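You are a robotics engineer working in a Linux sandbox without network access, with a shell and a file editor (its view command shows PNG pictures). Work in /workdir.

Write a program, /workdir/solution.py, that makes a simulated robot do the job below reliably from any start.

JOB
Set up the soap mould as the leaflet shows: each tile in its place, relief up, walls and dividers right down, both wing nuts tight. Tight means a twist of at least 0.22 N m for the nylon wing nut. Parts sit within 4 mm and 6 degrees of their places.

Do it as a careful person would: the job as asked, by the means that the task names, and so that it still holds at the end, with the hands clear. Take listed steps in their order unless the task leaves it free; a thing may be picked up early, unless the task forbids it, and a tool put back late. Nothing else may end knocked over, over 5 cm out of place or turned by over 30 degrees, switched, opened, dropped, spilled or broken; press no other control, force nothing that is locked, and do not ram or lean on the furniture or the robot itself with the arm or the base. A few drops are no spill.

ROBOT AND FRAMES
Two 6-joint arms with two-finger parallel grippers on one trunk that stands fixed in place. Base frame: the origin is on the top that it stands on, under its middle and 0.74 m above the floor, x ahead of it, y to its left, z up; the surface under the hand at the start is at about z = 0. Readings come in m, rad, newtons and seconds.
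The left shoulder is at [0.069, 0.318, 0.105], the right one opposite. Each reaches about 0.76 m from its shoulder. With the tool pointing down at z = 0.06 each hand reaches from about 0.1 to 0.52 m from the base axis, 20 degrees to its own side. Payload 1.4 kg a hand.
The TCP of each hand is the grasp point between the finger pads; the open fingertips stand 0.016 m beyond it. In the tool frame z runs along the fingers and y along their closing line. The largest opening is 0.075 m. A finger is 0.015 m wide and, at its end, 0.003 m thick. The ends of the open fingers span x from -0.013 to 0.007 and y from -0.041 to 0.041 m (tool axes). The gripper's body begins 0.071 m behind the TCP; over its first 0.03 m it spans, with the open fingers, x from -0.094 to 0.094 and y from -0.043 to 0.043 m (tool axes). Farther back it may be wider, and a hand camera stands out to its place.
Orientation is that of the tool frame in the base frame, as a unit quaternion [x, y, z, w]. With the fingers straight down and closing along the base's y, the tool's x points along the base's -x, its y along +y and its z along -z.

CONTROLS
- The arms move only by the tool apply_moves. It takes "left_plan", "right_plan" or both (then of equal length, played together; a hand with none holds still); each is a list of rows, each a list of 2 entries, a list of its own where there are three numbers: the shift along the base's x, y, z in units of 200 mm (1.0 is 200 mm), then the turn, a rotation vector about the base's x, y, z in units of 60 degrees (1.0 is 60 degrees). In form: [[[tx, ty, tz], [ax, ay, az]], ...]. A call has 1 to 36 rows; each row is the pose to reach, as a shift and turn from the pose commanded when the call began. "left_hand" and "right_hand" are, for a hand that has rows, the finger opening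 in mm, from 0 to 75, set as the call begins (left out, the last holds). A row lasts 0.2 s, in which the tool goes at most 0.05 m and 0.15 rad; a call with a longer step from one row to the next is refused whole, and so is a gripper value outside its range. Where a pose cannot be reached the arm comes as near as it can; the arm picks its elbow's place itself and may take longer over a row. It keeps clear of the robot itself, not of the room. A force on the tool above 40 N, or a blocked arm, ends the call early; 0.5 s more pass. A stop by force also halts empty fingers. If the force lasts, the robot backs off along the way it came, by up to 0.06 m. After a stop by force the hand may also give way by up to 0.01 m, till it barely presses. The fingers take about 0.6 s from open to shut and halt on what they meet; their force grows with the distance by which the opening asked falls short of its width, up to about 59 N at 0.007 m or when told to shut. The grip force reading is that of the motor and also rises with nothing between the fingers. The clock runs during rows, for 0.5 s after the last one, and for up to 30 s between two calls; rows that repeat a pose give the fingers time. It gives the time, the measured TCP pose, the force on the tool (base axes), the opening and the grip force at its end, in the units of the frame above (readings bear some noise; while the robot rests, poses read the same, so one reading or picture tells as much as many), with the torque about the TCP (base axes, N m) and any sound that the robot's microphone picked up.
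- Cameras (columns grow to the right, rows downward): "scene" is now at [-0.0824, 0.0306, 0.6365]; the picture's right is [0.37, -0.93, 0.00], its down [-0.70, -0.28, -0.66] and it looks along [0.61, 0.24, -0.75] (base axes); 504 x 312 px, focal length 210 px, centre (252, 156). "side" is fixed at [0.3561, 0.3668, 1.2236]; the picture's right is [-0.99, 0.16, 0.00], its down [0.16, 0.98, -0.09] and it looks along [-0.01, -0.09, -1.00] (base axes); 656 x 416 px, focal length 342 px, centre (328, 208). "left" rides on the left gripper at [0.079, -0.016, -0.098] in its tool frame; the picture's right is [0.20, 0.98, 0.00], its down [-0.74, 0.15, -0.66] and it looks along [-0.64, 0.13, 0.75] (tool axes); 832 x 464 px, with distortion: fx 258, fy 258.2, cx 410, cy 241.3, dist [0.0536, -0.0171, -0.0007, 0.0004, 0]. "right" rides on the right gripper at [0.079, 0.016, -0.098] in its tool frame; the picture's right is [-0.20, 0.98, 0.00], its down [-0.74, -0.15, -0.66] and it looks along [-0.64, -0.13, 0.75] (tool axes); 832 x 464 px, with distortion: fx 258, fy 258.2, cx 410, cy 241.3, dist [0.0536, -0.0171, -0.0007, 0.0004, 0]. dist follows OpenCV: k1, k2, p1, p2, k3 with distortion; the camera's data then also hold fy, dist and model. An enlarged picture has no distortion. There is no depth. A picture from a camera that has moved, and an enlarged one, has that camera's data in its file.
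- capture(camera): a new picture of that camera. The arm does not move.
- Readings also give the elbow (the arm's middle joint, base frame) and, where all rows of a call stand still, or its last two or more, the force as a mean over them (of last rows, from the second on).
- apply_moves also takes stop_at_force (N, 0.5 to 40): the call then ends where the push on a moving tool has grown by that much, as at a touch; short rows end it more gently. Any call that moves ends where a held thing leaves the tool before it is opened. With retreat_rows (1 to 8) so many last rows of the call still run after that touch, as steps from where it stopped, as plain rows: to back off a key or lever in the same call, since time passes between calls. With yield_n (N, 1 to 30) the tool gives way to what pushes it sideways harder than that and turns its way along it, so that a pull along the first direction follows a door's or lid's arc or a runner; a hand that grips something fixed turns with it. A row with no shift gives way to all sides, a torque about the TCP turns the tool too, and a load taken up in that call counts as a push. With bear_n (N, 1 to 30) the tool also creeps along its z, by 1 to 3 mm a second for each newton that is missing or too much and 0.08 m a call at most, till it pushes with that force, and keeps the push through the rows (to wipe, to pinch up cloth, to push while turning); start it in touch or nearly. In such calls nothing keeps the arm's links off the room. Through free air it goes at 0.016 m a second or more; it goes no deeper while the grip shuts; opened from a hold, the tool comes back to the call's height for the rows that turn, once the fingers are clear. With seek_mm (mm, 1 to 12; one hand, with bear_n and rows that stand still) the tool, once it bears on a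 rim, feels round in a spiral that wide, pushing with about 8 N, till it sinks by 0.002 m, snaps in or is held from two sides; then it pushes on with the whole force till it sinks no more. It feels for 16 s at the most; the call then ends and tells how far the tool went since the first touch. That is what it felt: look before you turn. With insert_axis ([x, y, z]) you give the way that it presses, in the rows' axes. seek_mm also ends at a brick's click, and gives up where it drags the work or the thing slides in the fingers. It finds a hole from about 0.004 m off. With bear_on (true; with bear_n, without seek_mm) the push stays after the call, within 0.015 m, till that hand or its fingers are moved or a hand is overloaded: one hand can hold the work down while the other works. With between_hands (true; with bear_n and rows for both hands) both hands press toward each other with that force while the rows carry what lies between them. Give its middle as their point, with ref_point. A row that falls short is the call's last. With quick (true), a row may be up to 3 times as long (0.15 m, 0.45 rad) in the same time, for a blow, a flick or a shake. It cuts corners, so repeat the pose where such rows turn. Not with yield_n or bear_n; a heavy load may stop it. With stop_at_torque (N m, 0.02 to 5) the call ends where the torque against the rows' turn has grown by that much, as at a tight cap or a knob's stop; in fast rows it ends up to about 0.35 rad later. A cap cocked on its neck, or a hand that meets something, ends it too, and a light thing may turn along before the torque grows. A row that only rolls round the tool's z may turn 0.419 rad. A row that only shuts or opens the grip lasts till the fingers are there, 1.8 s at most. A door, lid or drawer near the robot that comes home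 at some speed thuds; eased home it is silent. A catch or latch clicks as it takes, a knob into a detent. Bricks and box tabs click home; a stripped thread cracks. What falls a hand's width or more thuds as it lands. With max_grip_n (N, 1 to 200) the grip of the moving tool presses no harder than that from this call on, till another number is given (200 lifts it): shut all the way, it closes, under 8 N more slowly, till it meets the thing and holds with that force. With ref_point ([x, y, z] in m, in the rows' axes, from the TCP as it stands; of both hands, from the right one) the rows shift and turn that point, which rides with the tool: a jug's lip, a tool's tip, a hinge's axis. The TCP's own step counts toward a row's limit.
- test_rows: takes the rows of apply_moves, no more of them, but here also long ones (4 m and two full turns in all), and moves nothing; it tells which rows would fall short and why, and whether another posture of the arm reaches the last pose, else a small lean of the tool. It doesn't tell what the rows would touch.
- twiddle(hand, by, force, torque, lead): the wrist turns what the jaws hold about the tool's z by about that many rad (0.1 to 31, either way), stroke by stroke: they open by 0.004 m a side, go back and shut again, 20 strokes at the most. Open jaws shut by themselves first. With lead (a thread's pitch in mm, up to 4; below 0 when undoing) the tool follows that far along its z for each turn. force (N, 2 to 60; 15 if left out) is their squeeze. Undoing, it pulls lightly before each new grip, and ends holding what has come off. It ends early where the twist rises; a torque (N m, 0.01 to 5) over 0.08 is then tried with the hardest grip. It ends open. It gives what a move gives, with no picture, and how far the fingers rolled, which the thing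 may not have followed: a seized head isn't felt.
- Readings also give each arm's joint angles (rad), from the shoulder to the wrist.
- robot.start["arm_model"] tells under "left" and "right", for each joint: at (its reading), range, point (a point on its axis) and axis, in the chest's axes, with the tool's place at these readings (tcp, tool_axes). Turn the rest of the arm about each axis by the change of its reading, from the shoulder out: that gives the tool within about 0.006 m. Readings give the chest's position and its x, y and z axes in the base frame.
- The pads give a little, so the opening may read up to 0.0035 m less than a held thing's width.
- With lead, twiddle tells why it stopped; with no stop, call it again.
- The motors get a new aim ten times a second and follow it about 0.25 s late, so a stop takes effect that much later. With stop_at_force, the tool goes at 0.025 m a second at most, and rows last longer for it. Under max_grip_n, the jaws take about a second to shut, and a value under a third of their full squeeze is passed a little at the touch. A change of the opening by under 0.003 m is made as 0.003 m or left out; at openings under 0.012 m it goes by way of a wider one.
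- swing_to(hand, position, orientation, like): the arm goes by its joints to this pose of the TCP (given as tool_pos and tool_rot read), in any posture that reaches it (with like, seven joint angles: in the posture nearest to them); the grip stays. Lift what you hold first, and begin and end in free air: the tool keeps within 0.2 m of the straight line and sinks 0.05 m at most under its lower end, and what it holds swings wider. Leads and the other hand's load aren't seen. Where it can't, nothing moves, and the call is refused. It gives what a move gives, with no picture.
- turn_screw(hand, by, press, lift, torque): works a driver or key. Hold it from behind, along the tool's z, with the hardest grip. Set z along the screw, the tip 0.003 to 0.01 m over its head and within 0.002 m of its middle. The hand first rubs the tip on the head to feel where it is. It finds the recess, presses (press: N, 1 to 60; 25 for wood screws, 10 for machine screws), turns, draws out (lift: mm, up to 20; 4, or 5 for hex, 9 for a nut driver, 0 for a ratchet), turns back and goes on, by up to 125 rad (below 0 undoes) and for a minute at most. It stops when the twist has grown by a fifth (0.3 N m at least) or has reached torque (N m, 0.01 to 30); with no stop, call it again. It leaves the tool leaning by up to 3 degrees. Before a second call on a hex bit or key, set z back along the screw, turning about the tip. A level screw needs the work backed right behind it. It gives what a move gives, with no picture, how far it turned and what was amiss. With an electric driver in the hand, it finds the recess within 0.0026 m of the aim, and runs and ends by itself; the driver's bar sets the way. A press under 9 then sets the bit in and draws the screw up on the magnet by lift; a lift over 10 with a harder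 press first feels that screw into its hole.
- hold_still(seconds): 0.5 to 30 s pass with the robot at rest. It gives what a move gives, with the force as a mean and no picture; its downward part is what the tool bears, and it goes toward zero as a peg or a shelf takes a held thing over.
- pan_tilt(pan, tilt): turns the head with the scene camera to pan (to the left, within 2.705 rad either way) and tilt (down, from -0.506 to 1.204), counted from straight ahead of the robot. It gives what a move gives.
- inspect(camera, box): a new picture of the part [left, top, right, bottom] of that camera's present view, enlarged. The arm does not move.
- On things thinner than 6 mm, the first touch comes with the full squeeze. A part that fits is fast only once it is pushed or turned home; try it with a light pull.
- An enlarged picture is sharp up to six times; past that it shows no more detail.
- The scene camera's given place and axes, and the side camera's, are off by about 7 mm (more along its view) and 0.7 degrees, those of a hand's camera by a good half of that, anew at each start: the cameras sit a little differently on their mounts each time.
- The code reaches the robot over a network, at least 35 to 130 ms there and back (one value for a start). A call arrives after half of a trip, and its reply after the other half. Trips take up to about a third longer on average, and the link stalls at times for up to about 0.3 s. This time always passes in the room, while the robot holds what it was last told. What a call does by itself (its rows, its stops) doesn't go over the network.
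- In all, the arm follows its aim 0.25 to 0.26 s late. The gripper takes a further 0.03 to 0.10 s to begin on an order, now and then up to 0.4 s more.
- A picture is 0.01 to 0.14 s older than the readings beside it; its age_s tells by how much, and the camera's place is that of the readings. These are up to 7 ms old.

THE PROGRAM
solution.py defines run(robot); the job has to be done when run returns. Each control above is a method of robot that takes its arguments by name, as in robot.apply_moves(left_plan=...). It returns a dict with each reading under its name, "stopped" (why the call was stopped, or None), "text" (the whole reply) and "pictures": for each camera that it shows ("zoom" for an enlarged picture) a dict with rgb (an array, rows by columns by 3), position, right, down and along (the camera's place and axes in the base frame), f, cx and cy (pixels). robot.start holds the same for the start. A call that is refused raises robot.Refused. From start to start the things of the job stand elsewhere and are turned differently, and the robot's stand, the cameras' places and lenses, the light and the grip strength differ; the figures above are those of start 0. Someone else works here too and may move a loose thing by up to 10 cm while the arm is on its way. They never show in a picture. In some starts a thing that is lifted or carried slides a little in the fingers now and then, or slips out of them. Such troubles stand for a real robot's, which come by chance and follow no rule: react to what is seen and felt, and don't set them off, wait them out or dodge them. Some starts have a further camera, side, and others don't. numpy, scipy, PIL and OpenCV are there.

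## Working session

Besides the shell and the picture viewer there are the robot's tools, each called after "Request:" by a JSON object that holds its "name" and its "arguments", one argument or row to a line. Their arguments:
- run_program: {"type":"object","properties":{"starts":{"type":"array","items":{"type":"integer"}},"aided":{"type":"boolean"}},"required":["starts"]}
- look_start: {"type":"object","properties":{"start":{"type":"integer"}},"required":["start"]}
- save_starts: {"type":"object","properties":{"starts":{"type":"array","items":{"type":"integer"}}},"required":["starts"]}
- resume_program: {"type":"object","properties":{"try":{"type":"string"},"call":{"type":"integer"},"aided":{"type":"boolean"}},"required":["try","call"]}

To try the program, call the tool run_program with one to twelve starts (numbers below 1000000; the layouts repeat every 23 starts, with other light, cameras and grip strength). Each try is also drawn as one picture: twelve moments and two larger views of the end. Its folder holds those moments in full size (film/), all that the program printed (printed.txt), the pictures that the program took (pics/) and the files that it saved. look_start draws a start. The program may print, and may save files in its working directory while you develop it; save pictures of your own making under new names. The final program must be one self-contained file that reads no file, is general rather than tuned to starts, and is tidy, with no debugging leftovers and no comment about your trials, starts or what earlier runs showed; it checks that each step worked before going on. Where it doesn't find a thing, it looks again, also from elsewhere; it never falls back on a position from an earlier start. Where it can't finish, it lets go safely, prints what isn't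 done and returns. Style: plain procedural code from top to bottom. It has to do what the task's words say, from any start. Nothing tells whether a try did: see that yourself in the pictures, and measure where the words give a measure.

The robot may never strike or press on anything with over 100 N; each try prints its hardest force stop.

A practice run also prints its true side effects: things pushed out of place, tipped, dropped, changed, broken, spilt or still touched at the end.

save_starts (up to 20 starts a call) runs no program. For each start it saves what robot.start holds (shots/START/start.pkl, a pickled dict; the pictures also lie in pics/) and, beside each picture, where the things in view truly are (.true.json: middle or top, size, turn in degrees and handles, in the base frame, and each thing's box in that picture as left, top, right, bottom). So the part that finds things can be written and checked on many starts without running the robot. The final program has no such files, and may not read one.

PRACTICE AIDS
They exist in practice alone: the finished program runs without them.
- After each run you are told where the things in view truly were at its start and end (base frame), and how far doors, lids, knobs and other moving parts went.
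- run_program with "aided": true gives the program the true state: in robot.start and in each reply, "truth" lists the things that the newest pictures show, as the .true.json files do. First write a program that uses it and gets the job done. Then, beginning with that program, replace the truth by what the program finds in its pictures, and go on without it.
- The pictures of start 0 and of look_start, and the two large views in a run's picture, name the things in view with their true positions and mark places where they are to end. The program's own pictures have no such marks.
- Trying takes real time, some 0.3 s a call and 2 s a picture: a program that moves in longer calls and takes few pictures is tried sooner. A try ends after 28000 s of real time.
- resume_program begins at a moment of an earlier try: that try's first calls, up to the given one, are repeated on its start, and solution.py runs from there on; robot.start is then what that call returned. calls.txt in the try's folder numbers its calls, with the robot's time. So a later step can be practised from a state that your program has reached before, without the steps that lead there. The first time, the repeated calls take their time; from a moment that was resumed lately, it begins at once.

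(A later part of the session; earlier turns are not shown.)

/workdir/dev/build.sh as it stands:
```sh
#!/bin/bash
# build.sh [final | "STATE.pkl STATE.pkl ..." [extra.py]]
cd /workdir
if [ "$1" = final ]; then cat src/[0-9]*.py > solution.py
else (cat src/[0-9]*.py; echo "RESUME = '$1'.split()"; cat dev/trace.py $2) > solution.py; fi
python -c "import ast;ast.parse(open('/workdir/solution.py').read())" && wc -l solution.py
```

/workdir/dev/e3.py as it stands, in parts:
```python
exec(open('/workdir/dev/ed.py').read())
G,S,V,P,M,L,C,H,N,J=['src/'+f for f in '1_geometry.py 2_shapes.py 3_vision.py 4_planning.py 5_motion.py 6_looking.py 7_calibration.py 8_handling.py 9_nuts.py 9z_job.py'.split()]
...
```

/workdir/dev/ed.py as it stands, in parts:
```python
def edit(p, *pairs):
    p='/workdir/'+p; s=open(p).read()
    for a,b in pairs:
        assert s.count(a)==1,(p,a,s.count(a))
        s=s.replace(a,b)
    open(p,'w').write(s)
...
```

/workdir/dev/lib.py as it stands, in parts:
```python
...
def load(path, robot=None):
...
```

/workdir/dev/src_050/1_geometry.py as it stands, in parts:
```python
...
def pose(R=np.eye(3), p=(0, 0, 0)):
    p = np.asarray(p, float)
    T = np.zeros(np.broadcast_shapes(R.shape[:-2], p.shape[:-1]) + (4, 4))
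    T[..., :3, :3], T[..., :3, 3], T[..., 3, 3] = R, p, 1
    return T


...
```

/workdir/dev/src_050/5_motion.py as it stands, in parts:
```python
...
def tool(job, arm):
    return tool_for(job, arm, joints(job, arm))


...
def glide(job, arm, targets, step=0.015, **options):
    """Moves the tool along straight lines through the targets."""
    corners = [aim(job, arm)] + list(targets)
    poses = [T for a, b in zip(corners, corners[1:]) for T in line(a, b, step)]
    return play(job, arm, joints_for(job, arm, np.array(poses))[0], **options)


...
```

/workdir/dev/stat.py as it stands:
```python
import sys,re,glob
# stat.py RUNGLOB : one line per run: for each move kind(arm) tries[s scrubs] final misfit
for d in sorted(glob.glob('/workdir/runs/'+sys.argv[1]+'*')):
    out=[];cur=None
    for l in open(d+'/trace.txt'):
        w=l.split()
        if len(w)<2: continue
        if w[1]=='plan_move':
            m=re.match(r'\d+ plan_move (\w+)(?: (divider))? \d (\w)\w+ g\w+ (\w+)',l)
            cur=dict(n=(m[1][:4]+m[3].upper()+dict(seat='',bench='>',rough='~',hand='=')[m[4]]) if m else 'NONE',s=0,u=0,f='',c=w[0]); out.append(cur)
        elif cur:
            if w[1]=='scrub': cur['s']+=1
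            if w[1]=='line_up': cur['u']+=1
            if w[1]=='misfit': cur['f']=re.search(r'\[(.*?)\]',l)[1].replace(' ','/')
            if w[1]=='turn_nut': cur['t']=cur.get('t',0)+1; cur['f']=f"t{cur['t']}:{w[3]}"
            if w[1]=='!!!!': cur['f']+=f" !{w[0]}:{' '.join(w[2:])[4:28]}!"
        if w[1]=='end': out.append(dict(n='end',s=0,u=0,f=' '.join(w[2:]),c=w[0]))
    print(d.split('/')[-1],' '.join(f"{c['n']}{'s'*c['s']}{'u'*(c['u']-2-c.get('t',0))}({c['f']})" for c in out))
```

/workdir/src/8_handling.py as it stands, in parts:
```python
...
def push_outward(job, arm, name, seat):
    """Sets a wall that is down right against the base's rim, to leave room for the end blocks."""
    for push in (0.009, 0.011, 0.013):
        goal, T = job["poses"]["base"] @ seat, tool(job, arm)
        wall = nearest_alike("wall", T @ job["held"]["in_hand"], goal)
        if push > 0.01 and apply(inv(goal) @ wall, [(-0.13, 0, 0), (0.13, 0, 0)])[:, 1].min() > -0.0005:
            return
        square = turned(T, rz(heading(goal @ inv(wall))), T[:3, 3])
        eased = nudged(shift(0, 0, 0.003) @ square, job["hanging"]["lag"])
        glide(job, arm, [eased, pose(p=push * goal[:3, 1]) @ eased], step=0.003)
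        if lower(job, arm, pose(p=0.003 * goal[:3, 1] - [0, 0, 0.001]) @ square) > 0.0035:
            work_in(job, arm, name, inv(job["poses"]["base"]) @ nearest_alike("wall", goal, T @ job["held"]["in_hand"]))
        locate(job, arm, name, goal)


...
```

```bash
cd /workdir; cp -r src dev/src_052; python - <<'E'
exec(open('/workdir/dev/ed.py').read())
edit('src/8_handling.py',("""        glide(job, arm, [eased, pose(p=push * goal[:3, 1]) @ eased], step=0.003)
""","""        for share in (0, 0.35, 0.7, 1):
            glide(job, arm, [pose(p=share * push * goal[:3, 1]) @ eased], step=0.003)
            eased[2, 3] -= 1.5 * max(tool(job, arm)[2, 3] - T[2, 3] - 0.001, 0)
"""))
E
dev/build.sh
```

```text
2696 solution.py
```

Request:
{"name": "run_program", "arguments": {
  "starts": [109,110,112,113,114,129]
}}

```text
start 109: the program ran to its end; ended at 1602 s after 932 calls; force stops 0; side effects: none; picture: runs/053_start109/film.png
truly, at the start (base frame, m): mould base middle [0.287, 0.178, 0.047], turned -96.0 degrees; flower tile middle [0.334, -0.039, 0.007], turned 18.0 degrees; sun tile middle [0.483, -0.129, 0.007], turned -5.0 degrees; leaf tile middle [0.229, -0.215, 0.007], turned -131.0 degrees; leaf tile middle [0.452, -0.001, 0.007], turned -123.0 degrees; sun tile middle [0.333, -0.147, 0.007], turned 12.0 degrees; flower tile middle [0.443, -0.2, 0.007], turned 179.0 degrees; long divider middle [0.312, 0.463, 0.03], turned 1.0 degrees; side wall middle [0.321, 0.373, 0.025], turned 4.0 degrees; end block middle [0.194, -0.071, 0.025], turned -139.0 degrees; short divider middle [0.241, 0.51, 0.03], turned 1.0 degrees; clamp cleat middle [0.272, 0.658, 0.012], turned -32.0 degrees; side wall middle [0.33, 0.42, 0.025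], turned 0.0 degrees; end block middle [0.306, -0.318, 0.025], turned 107.0 degrees; short divider middle [0.381, 0.513, 0.03], turned 1.0 degrees; clamp cleat middle [0.402, 0.699, 0.012], turned 149.0 degrees
truly, at the end (base frame, m): mould base middle [0.287, 0.18, 0.047], turned -95.0 degrees; flower tile middle [0.267, 0.255, 0.025], turned -95.0 degrees; sun tile middle [0.26, 0.182, 0.025], turned 85.0 degrees; leaf tile middle [0.254, 0.109, 0.025], turned 85.0 degrees; leaf tile middle [0.32, 0.25, 0.025], turned -95.0 degrees; sun tile middle [0.313, 0.177, 0.025], turned 85.0 degrees; flower tile middle [0.306, 0.105, 0.025], turned -95.0 degrees; long divider middle [0.287, 0.179, 0.043], turned -95.0 degrees; side wall middle [0.345, 0.174, 0.043], turned -95.0 degrees; end block middle [0.276, 0.058, 0.043], turned -95.0 degrees; short divider middle [0.289, 0.215, 0.043], turned -5.0 degrees; clamp cleat middle [0.298, 0.301, 0.07], turned -98.0 degrees; side wall middle [0.228, 0.185, 0.043], turned 85.0 degrees; end block middle [0.298, 0.302, 0.043], turned 84.0 degrees; short divider middle [0.283, 0.142, 0.043], turned -5.0 degrees; clamp cleat middle [0.275, 0.057, 0.07], turned 82.0 degrees
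Setback: the leaf slipped out of the fingers
Setback: the fingers do not get around the cleat
Setback: the nut slipped out of the fingers
The mould is set up.

start 110: the program ran to its end; ended at 1825 s after 1028 calls; force stops 0; side effects: none; picture: runs/053_start110/film.png
truly, at the start (base frame, m): mould base middle [0.26, 0.025, 0.047], turned 79.0 degrees; flower tile middle [0.423, -0.227, 0.007], turned -22.0 degrees; sun tile middle [0.519, -0.271, 0.007], turned -18.0 degrees; leaf tile middle [0.365, -0.344, 0.007], turned 55.0 degrees; leaf tile middle [0.501, -0.125, 0.007], turned -82.0 degrees; sun tile middle [0.231, -0.204, 0.007], turned -136.0 degrees; flower tile middle [0.517, -0.385, 0.007], turned 165.0 degrees; long divider middle [0.393, 0.31, 0.03], turned 1.0 degrees; side wall middle [0.325, 0.223, 0.025], turned 0.0 degrees; end block middle [0.187, -0.293, 0.025], turned 88.0 degrees; short divider middle [0.322, 0.357, 0.03], turned 1.0 degrees; clamp cleat middle [0.159, 0.422, 0.012], turned -23.0 degrees; side wall middle [0.396, 0.267, 0.025], turned 3.0 degrees; end block middle [0.47, -0.493, 0.025], turned -63.0 degrees; short divider middle [0.462, 0.359, 0.03], turned 1.0 degrees; clamp cleat middle [0.412, 0.497, 0.012], turned 121.0 degrees
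truly, at the end (base frame, m): mould base middle [0.257, 0.03, 0.047], turned 80.0 degrees; flower tile middle [0.27, -0.047, 0.025], turned 80.0 degrees; sun tile middle [0.283, 0.025, 0.025], turned 80.0 degrees; leaf tile middle [0.219, -0.038, 0.025], turned 80.0 degrees; leaf tile middle [0.296, 0.098, 0.025], turned 80.0 degrees; sun tile middle [0.231, 0.034, 0.025], turned -100.0 degrees; flower tile middle [0.244, 0.106, 0.025], turned -100.0 degrees; long divider middle [0.257, 0.029, 0.043], turned -100.0 degrees; side wall middle [0.199, 0.04, 0.043], turned 80.0 degrees; end block middle [0.279, 0.15, 0.043], turned 80.0 degrees; short divider middle [0.263, 0.065, 0.043], turned -10.0 degrees; clamp cleat middle [0.236, -0.092, 0.07], turned 80.0 degrees; side wall middle [0.315, 0.019, 0.043], turned -100.0 degrees; end block middle [0.237, -0.092, 0.043], turned -100.0 degrees; short divider middle [0.251, -0.007, 0.043], turned -10.0 degrees; clamp cleat middle [0.278, 0.15, 0.07], turned 80.0 degrees
Setback: the block is not where it was seen
Setback: a wall stands too far in for the end block
The mould is set up.

start 112: the program ran to its end; ended at 1644 s after 999 calls; force stops 0; side effects: none; picture: runs/053_start112/film.png
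truly, at the start (base frame, m): mould base middle [0.336, 0.113, 0.047], turned -92.0 degrees; flower tile middle [0.252, -0.147, 0.007], turned 68.0 degrees; sun tile middle [0.523, -0.21, 0.007], turned 7.0 degrees; leaf tile middle [0.429, -0.24, 0.007], turned 178.0 degrees; leaf tile middle [0.503, -0.029, 0.007], turned 27.0 degrees; sun tile middle [0.406, -0.16, 0.007], turned -25.0 degrees; flower tile middle [0.619, -0.145, 0.007], turned 170.0 degrees; long divider middle [0.353, 0.422, 0.03], turned 0.0 degrees; side wall middle [0.314, 0.295, 0.025], turned 2.0 degrees; end block middle [0.39, -0.401, 0.025], turned 57.0 degrees; short divider middle [0.283, 0.47, 0.03], turned 0.0 degrees; clamp cleat middle [0.23, 0.601, 0.012], turned 110.0 degrees; side wall middle [0.406, 0.344, 0.025], turned -3.0 degrees; end block middle [0.121, -0.082, 0.025], turned -34.0 degrees; short divider middle [0.423, 0.469, 0.03], turned 0.0 degrees; clamp cleat middle [0.438, 0.54, 0.012], turned -90.0 degrees
truly, at the end (base frame, m): mould base middle [0.317, 0.035, 0.047], turned -90.0 degrees; flower tile middle [0.343, -0.038, 0.025], turned 91.0 degrees; sun tile middle [0.343, 0.035, 0.025], turned -89.0 degrees; leaf tile middle [0.29, -0.038, 0.025], turned -90.0 degrees; leaf tile middle [0.343, 0.108, 0.025], turned 90.0 degrees; sun tile middle [0.29, 0.035, 0.025], turned 90.0 degrees; flower tile middle [0.29, 0.107, 0.025], turned -90.0 degrees; long divider middle [0.317, 0.035, 0.043], turned -90.0 degrees; side wall middle [0.375, 0.036, 0.043], turned -90.0 degrees; end block middle [0.317, -0.088, 0.043], turned -90.0 degrees; short divider middle [0.316, -0.002, 0.043], turned 1.0 degrees; clamp cleat middle [0.315, 0.158, 0.07], turned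 90.0 degrees; side wall middle [0.258, 0.034, 0.043], turned 90.0 degrees; end block middle [0.317, 0.157, 0.043], turned 90.0 degrees; short divider middle [0.317, 0.071, 0.043], turned 1.0 degrees; clamp cleat middle [0.317, -0.087, 0.07], turned -92.0 degrees
Setback: the fingers do not get around the leaf
Setback: the wall or the mould is not where it should be
Setback: the cleat is not where it was seen
The mould is set up.

start 113: the program ran to its end; ended at 1632 s after 931 calls; force stops 0; side effects: none; picture: runs/053_start113/film.png
truly, at the start (base frame, m): mould base middle [0.219, 0.131, 0.047], turned 96.0 degrees; flower tile middle [0.409, -0.057, 0.007], turned -5.0 degrees; sun tile middle [0.593, -0.139, 0.007], turned -2.0 degrees; leaf tile middle [0.382, -0.239, 0.007], turned -20.0 degrees; leaf tile middle [0.515, -0.053, 0.007], turned -14.0 degrees; sun tile middle [0.495, -0.141, 0.007], turned 157.0 degrees; flower tile middle [0.45, -0.331, 0.007], turned 169.0 degrees; long divider middle [0.395, 0.429, 0.03], turned -2.0 degrees; side wall middle [0.393, 0.326, 0.025], turned -1.0 degrees; end block middle [0.201, -0.206, 0.025], turned 62.0 degrees; short divider middle [0.326, 0.479, 0.03], turned -2.0 degrees; clamp cleat middle [0.169, 0.519, 0.012], turned -91.0 degrees; side wall middle [0.408, 0.38, 0.025], turned -1.0 degrees; end block middle [0.323, -0.115, 0.025], turned 167.0 degrees; short divider middle [0.466, 0.475, 0.03], turned -2.0 degrees; clamp cleat middle [0.485, 0.556, 0.012], turned -72.0 degrees
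truly, at the end (base frame, m): mould base middle [0.219, 0.131, 0.047], turned 96.0 degrees; flower tile middle [0.184, 0.201, 0.025], turned -84.0 degrees; sun tile middle [0.245, 0.134, 0.025], turned 97.0 degrees; leaf tile middle [0.2, 0.056, 0.025], turned 96.0 degrees; leaf tile middle [0.237, 0.207, 0.025], turned 96.0 degrees; sun tile middle [0.193, 0.128, 0.025], turned -83.0 degrees; flower tile middle [0.253, 0.062, 0.025], turned -84.0 degrees; long divider middle [0.219, 0.131, 0.043], turned -84.0 degrees; side wall middle [0.277, 0.138, 0.043], turned -84.0 degrees; end block middle [0.206, 0.253, 0.043], turned 96.0 degrees; short divider middle [0.215, 0.167, 0.043], turned 7.0 degrees; clamp cleat middle [0.205, 0.254, 0.07], turned -85.0 degrees; side wall middle [0.161, 0.124, 0.043], turned 96.0 degrees; end block middle [0.232, 0.009, 0.043], turned -84.0 degrees; short divider middle [0.223, 0.094, 0.043], turned 7.0 degrees; clamp cleat middle [0.233, 0.01, 0.07], turned -83.0 degrees
The mould is set up.

start 114: the program ran to its end; ended at 1570 s after 944 calls; force stops 0; side effects: none; picture: runs/053_start114/film.png
truly, at the start (base frame, m): mould base middle [0.289, 0.016, 0.047], turned -175.0 degrees; flower tile middle [0.313, -0.158, 0.007], turned -130.0 degrees; sun tile middle [0.527, -0.254, 0.007], turned -26.0 degrees; leaf tile middle [0.339, -0.344, 0.007], turned 0.0 degrees; leaf tile middle [0.476, -0.132, 0.007], turned -111.0 degrees; sun tile middle [0.299, -0.247, 0.007], turned 15.0 degrees; flower tile middle [0.631, -0.262, 0.007], turned -24.0 degrees; long divider middle [0.359, 0.329, 0.03], turned 4.0 degrees; side wall middle [0.322, 0.168, 0.025], turned 3.0 degrees; end block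 middle [0.291, -0.534, 0.025], turned 128.0 degrees; short divider middle [0.286, 0.372, 0.03], turned 4.0 degrees; clamp cleat middle [0.273, 0.494, 0.012], turned -83.0 degrees; side wall middle [0.293, 0.249, 0.025], turned 16.0 degrees; end block middle [0.441, -0.51, 0.025], turned 61.0 degrees; short divider middle [0.426, 0.381, 0.03], turned 4.0 degrees; clamp cleat middle [0.483, 0.456, 0.012], turned -82.0 degrees
truly, at the end (base frame, m): mould base middle [0.289, 0.017, 0.047], turned -175.0 degrees; flower tile middle [0.219, -0.016, 0.025], turned -175.0 degrees; sun tile middle [0.286, 0.043, 0.025], turned 6.0 degrees; leaf tile middle [0.214, 0.037, 0.025], turned 5.0 degrees; leaf tile middle [0.364, -0.003, 0.025], turned -175.0 degrees; sun tile middle [0.291, -0.009, 0.025], turned 5.0 degrees; flower tile middle [0.359, 0.05, 0.025], turned 5.0 degrees; long divider middle [0.288, 0.016, 0.043], turned 5.0 degrees; side wall middle [0.294, -0.041, 0.043], turned -175.0 degrees; end block middle [0.411, 0.028, 0.043], turned 6.0 degrees; short divider middle [0.252, 0.013, 0.043], turned -85.0 degrees; clamp cleat middle [0.167, 0.006, 0.07], turned -175.0 degrees; side wall middle [0.283, 0.075, 0.043], turned 5.0 degrees; end block middle [0.166, 0.006, 0.043], turned -174.0 degrees; short divider middle [0.324, 0.019, 0.043], turned -84.0 degrees; clamp cleat middle [0.41, 0.028, 0.07], turned -172.0 degrees
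The mould is set up.

start 129: the program ran to its end; ended at 1591 s after 901 calls; force stops 0; side effects: none; picture: runs/053_start129/film.png
truly, at the start (base frame, m): mould base middle [0.311, 0.025, 0.047], turned -99.0 degrees; flower tile middle [0.463, -0.116, 0.007], turned 0.0 degrees; sun tile middle [0.514, -0.316, 0.007], turned 137.0 degrees; leaf tile middle [0.303, -0.35, 0.007], turned 6.0 degrees; leaf tile middle [0.503, -0.188, 0.007], turned 10.0 degrees; sun tile middle [0.382, -0.291, 0.007], turned 82.0 degrees; flower tile middle [0.485, -0.416, 0.007], turned 61.0 degrees; long divider middle [0.329, 0.331, 0.03], turned 10.0 degrees; side wall middle [0.335, 0.226, 0.025], turned -5.0 degrees; end block middle [0.313, -0.518, 0.025], turned -180.0 degrees; short divider middle [0.252, 0.367, 0.03], turned 10.0 degrees; clamp cleat middle [0.241, 0.529, 0.012], turned -38.0 degrees; side wall middle [0.38, 0.27, 0.025], turned 0.0 degrees; end block middle [0.197, -0.315, 0.025], turned 90.0 degrees; short divider middle [0.39, 0.39, 0.03], turned 10.0 degrees; clamp cleat middle [0.477, 0.507, 0.012], turned -47.0 degrees
truly, at the end (base frame, m): mould base middle [0.311, 0.026, 0.047], turned -99.0 degrees; flower tile middle [0.296, 0.102, 0.025], turned 81.0 degrees; sun tile middle [0.337, 0.021, 0.025], turned -99.0 degrees; leaf tile middle [0.273, -0.042, 0.025], turned 81.0 degrees; leaf tile middle [0.349, 0.094, 0.025], turned 81.0 degrees; sun tile middle [0.284, 0.03, 0.025], turned 81.0 degrees; flower tile middle [0.325, -0.05, 0.025], turned -99.0 degrees; long divider middle [0.31, 0.025, 0.043], turned -99.0 degrees; side wall middle [0.369, 0.016, 0.043], turned -99.0 degrees; end block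 middle [0.33, 0.147, 0.043], turned 81.0 degrees; short divider middle [0.317, 0.061, 0.043], turned -9.0 degrees; clamp cleat middle [0.33, 0.148, 0.07], turned -100.0 degrees; side wall middle [0.253, 0.035, 0.043], turned 81.0 degrees; end block middle [0.292, -0.096, 0.043], turned -99.0 degrees; short divider middle [0.304, -0.011, 0.043], turned -9.0 degrees; clamp cleat middle [0.291, -0.094, 0.07], turned -99.0 degrees
The mould is set up.
```

```bash
cd /workdir; python dev/stat.py 053; ls shots | head -50; ls runs/053_start109 | head -5; python -c "
import json
L=json.load(open('dev/layouts.json')); print(type(L), list(L)[:3] if isinstance(L,dict) else len(L)); k=list(L)[0]; print(str(L[k])[:1500])"
```

```text
053_start109 flowL(0.4/0.3) flowR(0.7/0.2) leafL(243.6/-18./) leafL(0.5/0.6) sunL(0.5/0.2) leafRsu(0.4/-0.5) sunRsu(1.1/2./) wallL(0.4/0./) wallLs(0.4/0.2) blocL(0.9/0.5) blocR>() blocL(0.5/0.8) longL(0.9/-0.5) shorL(0.8/0.2) shorL(1./0.2) cleaL(0.9/0.4) cleaL(734.2/-56.8) cleaL(0.9/0./) nutL(t13:0.98) nutL>( !752:nut slipped out of the f!) nutL(t14:0.50) end(real=1275)
053_start110 sunR(0.6/0./) flowR(0.6/0.2) sunR(0.9/-0.2) leafR(0.4/0.1) flowR(0.6/0.2) leafR>() leafLs(0.5/0.3) wallLs(0.7/-0.1) wallLs(1.9/0.6) blocRu(1.3/0.4) blocR>() blocL(290.8/-17.8) blocLuu(0.9/50.4 !442:ll stands too far in for!) blocL~(430.3/33.1) wallL(0.6/-0.3) blocL(0.7/0.4) longL(1.3/-0.6) shorL(0.9/0.4) shorL(0.8/0.6) cleaL(0.3/-0.2) cleaL(0.4/0.5) nutR>() nutR(t14:0.44) nutL>() nutRs(t13:0.49) end(real=1372)
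053_start112 leafR(0.5/0.2) flowRs(0.5/0.2) sunR(0.5/0.1) leafL(297./-18.) leafR(0.5/0.2) sunR(1./0.1) flowRs(0.9/0.3) wallL(0.9/0./) wallL(381.3/4.6 !306:wall or the mould is not!) wallL>() wallLs(0.5/-0.2) blocL(0.7/0.2) blocR>() blocR(0.8/-0.2) longL(0.7/-0.7) shorL(1.4/0.5) shorL(1.1/0.4) cleaL(1.2/-0.7) cleaL(727.9/-59.2) cleaL(2.6/0.5) nutL>() nutL(t13:0.56) nutL>() nutR(t13:0.53) end(real=1329)
053_start113 leafR(0.4/0.1) flowR(0.4/0.2) sunR(0.5/0.1) flowL(0.2/0.5) leafR(0.8/0.3) sunR>() sunL(0.6/-0.1) wallL(0.7/-0.4) wallL>() wallL(0.8/-0.1) blocLu(0.8/0.2) blocR>() blocL(1.1/0.2) longL(1.7/1.1) shorL(1.3/0.3) shorL(1./0.4) cleaL(0.6/0.1) cleaLs(1.6/0.3) nutL(t13:0.45) nutL>() nutR(t13:0.45) end(real=1333)
053_start114 flowR(0.6/-0.2) sunR(0.3/-0.2) leafR(0.7/-0.1) sunR(0.9/0./) leafR(0.5/0.2) flowR~(377.5/-19.2) flowR(0.3/0.2) wallL(0.1/0.2) wallLs(1.1/-0.1) blocR(1.4/1.7) blocR(2.5/0.6) longL(1.8/0./) shorL(0.8/0.1) shorL(1./0.3) cleaL(0.4/0.4) cleaL(1.3/0.1) nutR(t13:0.47) nutL~() nutL>() nutR(t13:0.47) end(real=1262)
053_start129 leafR(0.7/0.1) sunR(0.5/0./) flowR(0.5/0.1) sunR(0.8/-0.1) leafRs(0.6/0.3) flowR(0.6/0.3) wallLs(1.8/-0.5) wallLs(0.3/-0.1) blocRsu(0.4/-0.5) blocR>() blocR>() blocL(0.5/0./) longL(1.4/-0.5) shorL(1.1/0.2) shorL(1./0.4) cleaL(0.3/-0.1) cleaL(1.1/-0.2) nutL(t13:0.47) nutL>() nutR(t13:0.47) end(real=1265)
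0
1
10
11
12
13
14
15
16
17
18
19
2
20
21
22
3
4
5
6
7
8
9
calls.txt
film
film.png
fit_0027_anchored.jpg
fit_0027_find_group.jpg
<class 'dict'> ['0', '1', '2']
[{'name': 'clamp cleat', 'centre': [0.222, 0.73, 0.012], 'size': [0.03, 0.156, 0.024], 'yaw': 141.0, 'tilt': 0, 'foot_top_z': [0.0, 0.024], 'box': [435, 130, 545, 268]}, {'name': 'clamp cleat', 'centre': [0.444, 0.707, 0.012], 'size': [0.03, 0.156, 0.024], 'yaw': 11.0, 'tilt': 0, 'foot_top_z': [0.0, 0.024], 'box': [355, 319, 467, 344]}, {'name': 'end block', 'centre': [0.217, -0.037, 0.025], 'size': [0.03, 0.102, 0.05], 'yaw': -50.0, 'tilt': 0, 'foot_top_z': [0.0, 0.05]}, {'name': 'end block', 'centre': [0.346, -0.297, 0.025], 'size': [0.03, 0.102, 0.05], 'yaw': -26.0, 'tilt': 0, 'foot_top_z': [0.0, 0.05]}, {'name': 'flower tile', 'centre': [0.439, -0.014, 0.007], 'size': [0.067, 0.047, 0.015], 'yaw': -93.0, 'tilt': 0, 'foot_top_z': [0.0, 0.015]}, {'name': 'flower tile', 'centre': [0.701, -0.074, 0.007], 'size': [0.067, 0.047, 0.015], 'yaw': -86.0, 'tilt': 0, 'foot_top_z': [0.0, 0.015]}, {'name': 'leaf tile', 'centre': [0.464, -0.178, 0.007], 'size': [0.067, 0.047, 0.015], 'yaw': -37.0, 'tilt': 0, 'foot_top_z': [0.0, 0.015]}, {'name': 'leaf tile', 'centre': [0.515, 0.02, 0.007], 'size': [0.067, 0.047, 0.015], 'yaw': 0.0, 'tilt': 0, 'foot_top_z': [0.0, 0.015]}, {'name': 'long divider', 'centre': [0.358, 0.537, 0.03], 'size': [0.223, 0.004, 0.05], 'yaw': 7.0, 'tilt': 0, 'foot_top_z': [0.005, 0.055], 'box': [226, 189, 275, 264]}, {'name': 'mould base', 'centre': [0.321, 0.231, 0.047], 'size': [0.304, 0.156, 0.094], 'yaw': -87.0, 'tilt': 0, 'foot_top_z': [0.0, 0.094], 'box': [-49
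```

View /workdir/runs/053_start110/film.png

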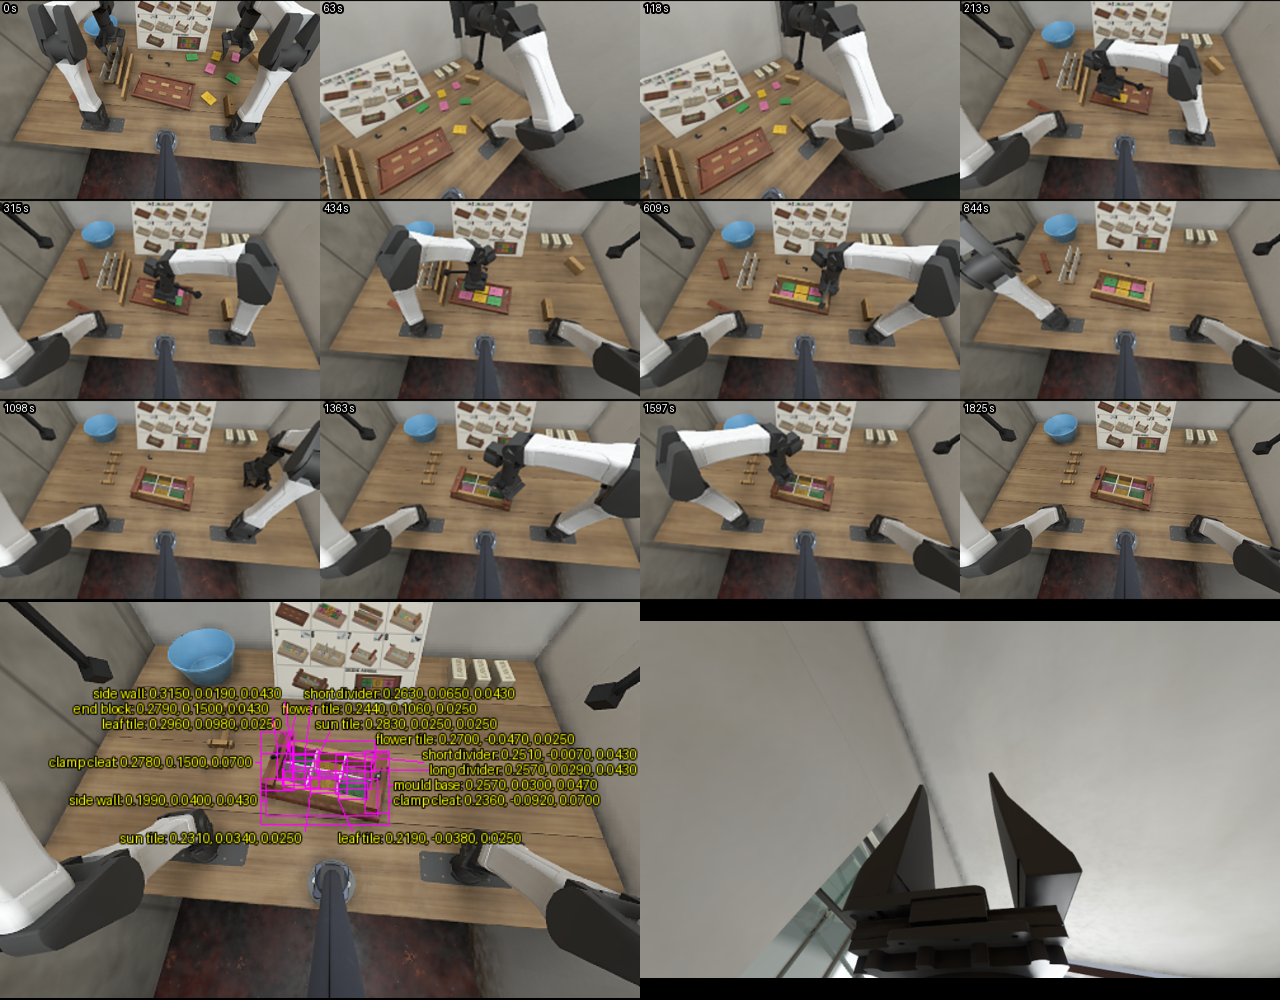

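```bash
cd /workdir; cat dev/lib.py | head -60; ls shots/3 shots/3/pics; ls runs/053_start110/pics | head -20; cat dev/m.py
```

```text
import pickle,time,json,sys,glob,os
from PIL import Image
for f in sorted(glob.glob('/workdir/src/[0-9]*.py')): exec(compile(open(f).read(),f,'exec'))
np.set_printoptions(precision=2,suppress=True,linewidth=200)
NAME={'mould base':'base','side wall':'wall','end block':'block','long divider':'long divider','short divider':'short divider','clamp cleat':'cleat','sun tile':'sun','leaf tile':'leaf','flower tile':'flower'}
LAY=json.load(open('/workdir/dev/layouts.json'))
def truth_of(s): return [(NAME[t['name']],pose(rz(np.radians(t['yaw'])),t['centre'][:2]+[t['foot_top_z'][0]])) for t in LAY[str(s%23)]]
def sheet(ims,cols,out='/workdir/dev/a.png',scale=1):
    h=max(i.shape[0] for i in ims);w=max(i.shape[1] for i in ims)
    M=np.zeros((h*((len(ims)+cols-1)//cols),w*cols,3),np.uint8)
    for k,i in enumerate(ims): M[(k//cols)*h:,(k%cols)*w:][:i.shape[0],:i.shape[1]]=i
    Image.fromarray(cv2.resize(M,None,fx=scale,fy=scale,interpolation=cv2.INTER_AREA)).save(out)
def diff(A,B): d=offset(A,B); return np.r_[d[:3]*1e3,np.degrees(d[3:])]
def stitched(q): return dict(q[0],rgb=np.vstack([np.hstack([q[0]['rgb'],q[1]['rgb']]),np.hstack([q[2]['rgb'],q[3]['rgb']])]))

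def load(path, robot=None):
    job = pickle.load(open(path, 'rb')); job['robot'] = robot; job.setdefault('doubted', set()); job.setdefault('tight', set()); job.setdefault('in vain', [])
    seats = [s for step in STEPS for _, s in step]
    job['placed'] = {n: seats[i] for n, i in job['placed'].items()}
    if 'racks' in job:
        L = [T for k, T in job['racks'] if k == 'long divider'][0]; Sh = [T for k, T in job.pop('racks') if k != 'long divider'][0]
        job['kind']['rack'] = 'rack'; job['poses']['rack'] = pose(rz(heading(L)), apply(L, (0, 0.024 * np.sign((inv(L) @ Sh)[1, 3]), 0)) * [1, 1, 0])
        job.update({'failed': {}, 'setbacks': 0, 'last seen': {}, 'bench colour': {'head': job['bench colour']}, 'doubted': set()})
    return job

def pic(run,n):
    calls=[int(l.split()[0]) for l in open(f'/workdir/runs/{run}/calls.txt') if 'inspect' in l]
    files=sorted(glob.glob(f'/workdir/runs/{run}/pics/*_zoom.json'),key=lambda f:int(os.path.basename(f).split('_')[0]))
    f=files[calls.index(n)-len(calls)]; j=json.load(open(f)); j['rgb']=np.array(Image.open(f[:-4]+'png').convert('RGB')); return j
shots/3:
pics
start.pkl

shots/3/pics:
000_left.json
000_left.png
000_left.true.json
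000_right.json
000_right.png
000_right.true.json
000_scene.json
000_scene.png
000_scene.true.json
000_side.json
000_side.png
000_side.true.json
000_left.json
000_left.png
000_right.json
000_right.png
000_scene.json
000_scene.png
000_side.json
000_side.png
007_zoom.json
007_zoom.png
008_zoom.json
008_zoom.png
009_zoom.json
009_zoom.png
010_zoom.json
010_zoom.png
012_zoom.json
012_zoom.png
013_zoom.json
013_zoom.png
import sys,glob,cv2,numpy as np
# m.py cols scale files...
cols,scale=int(sys.argv[1]),float(sys.argv[2]); ims=[cv2.imread(f) for f in sys.argv[3:]]
for im,f in zip(ims,sys.argv[3:]): cv2.putText(im,f.split('/')[-1][:-4],(5,22),0,0.7,(255,255,255),2)
h=max(i.shape[0] for i in ims);w=max(i.shape[1] for i in ims)
M=np.zeros((h*((len(ims)+cols-1)//cols),w*cols,3),np.uint8)
for k,i in enumerate(ims): M[(k//cols)*h:,(k%cols)*w:][:i.shape[0],:i.shape[1]]=i
cv2.imwrite('/workdir/dev/a.png',cv2.resize(M,None,fx=scale,fy=scale,interpolation=cv2.INTER_AREA))
```

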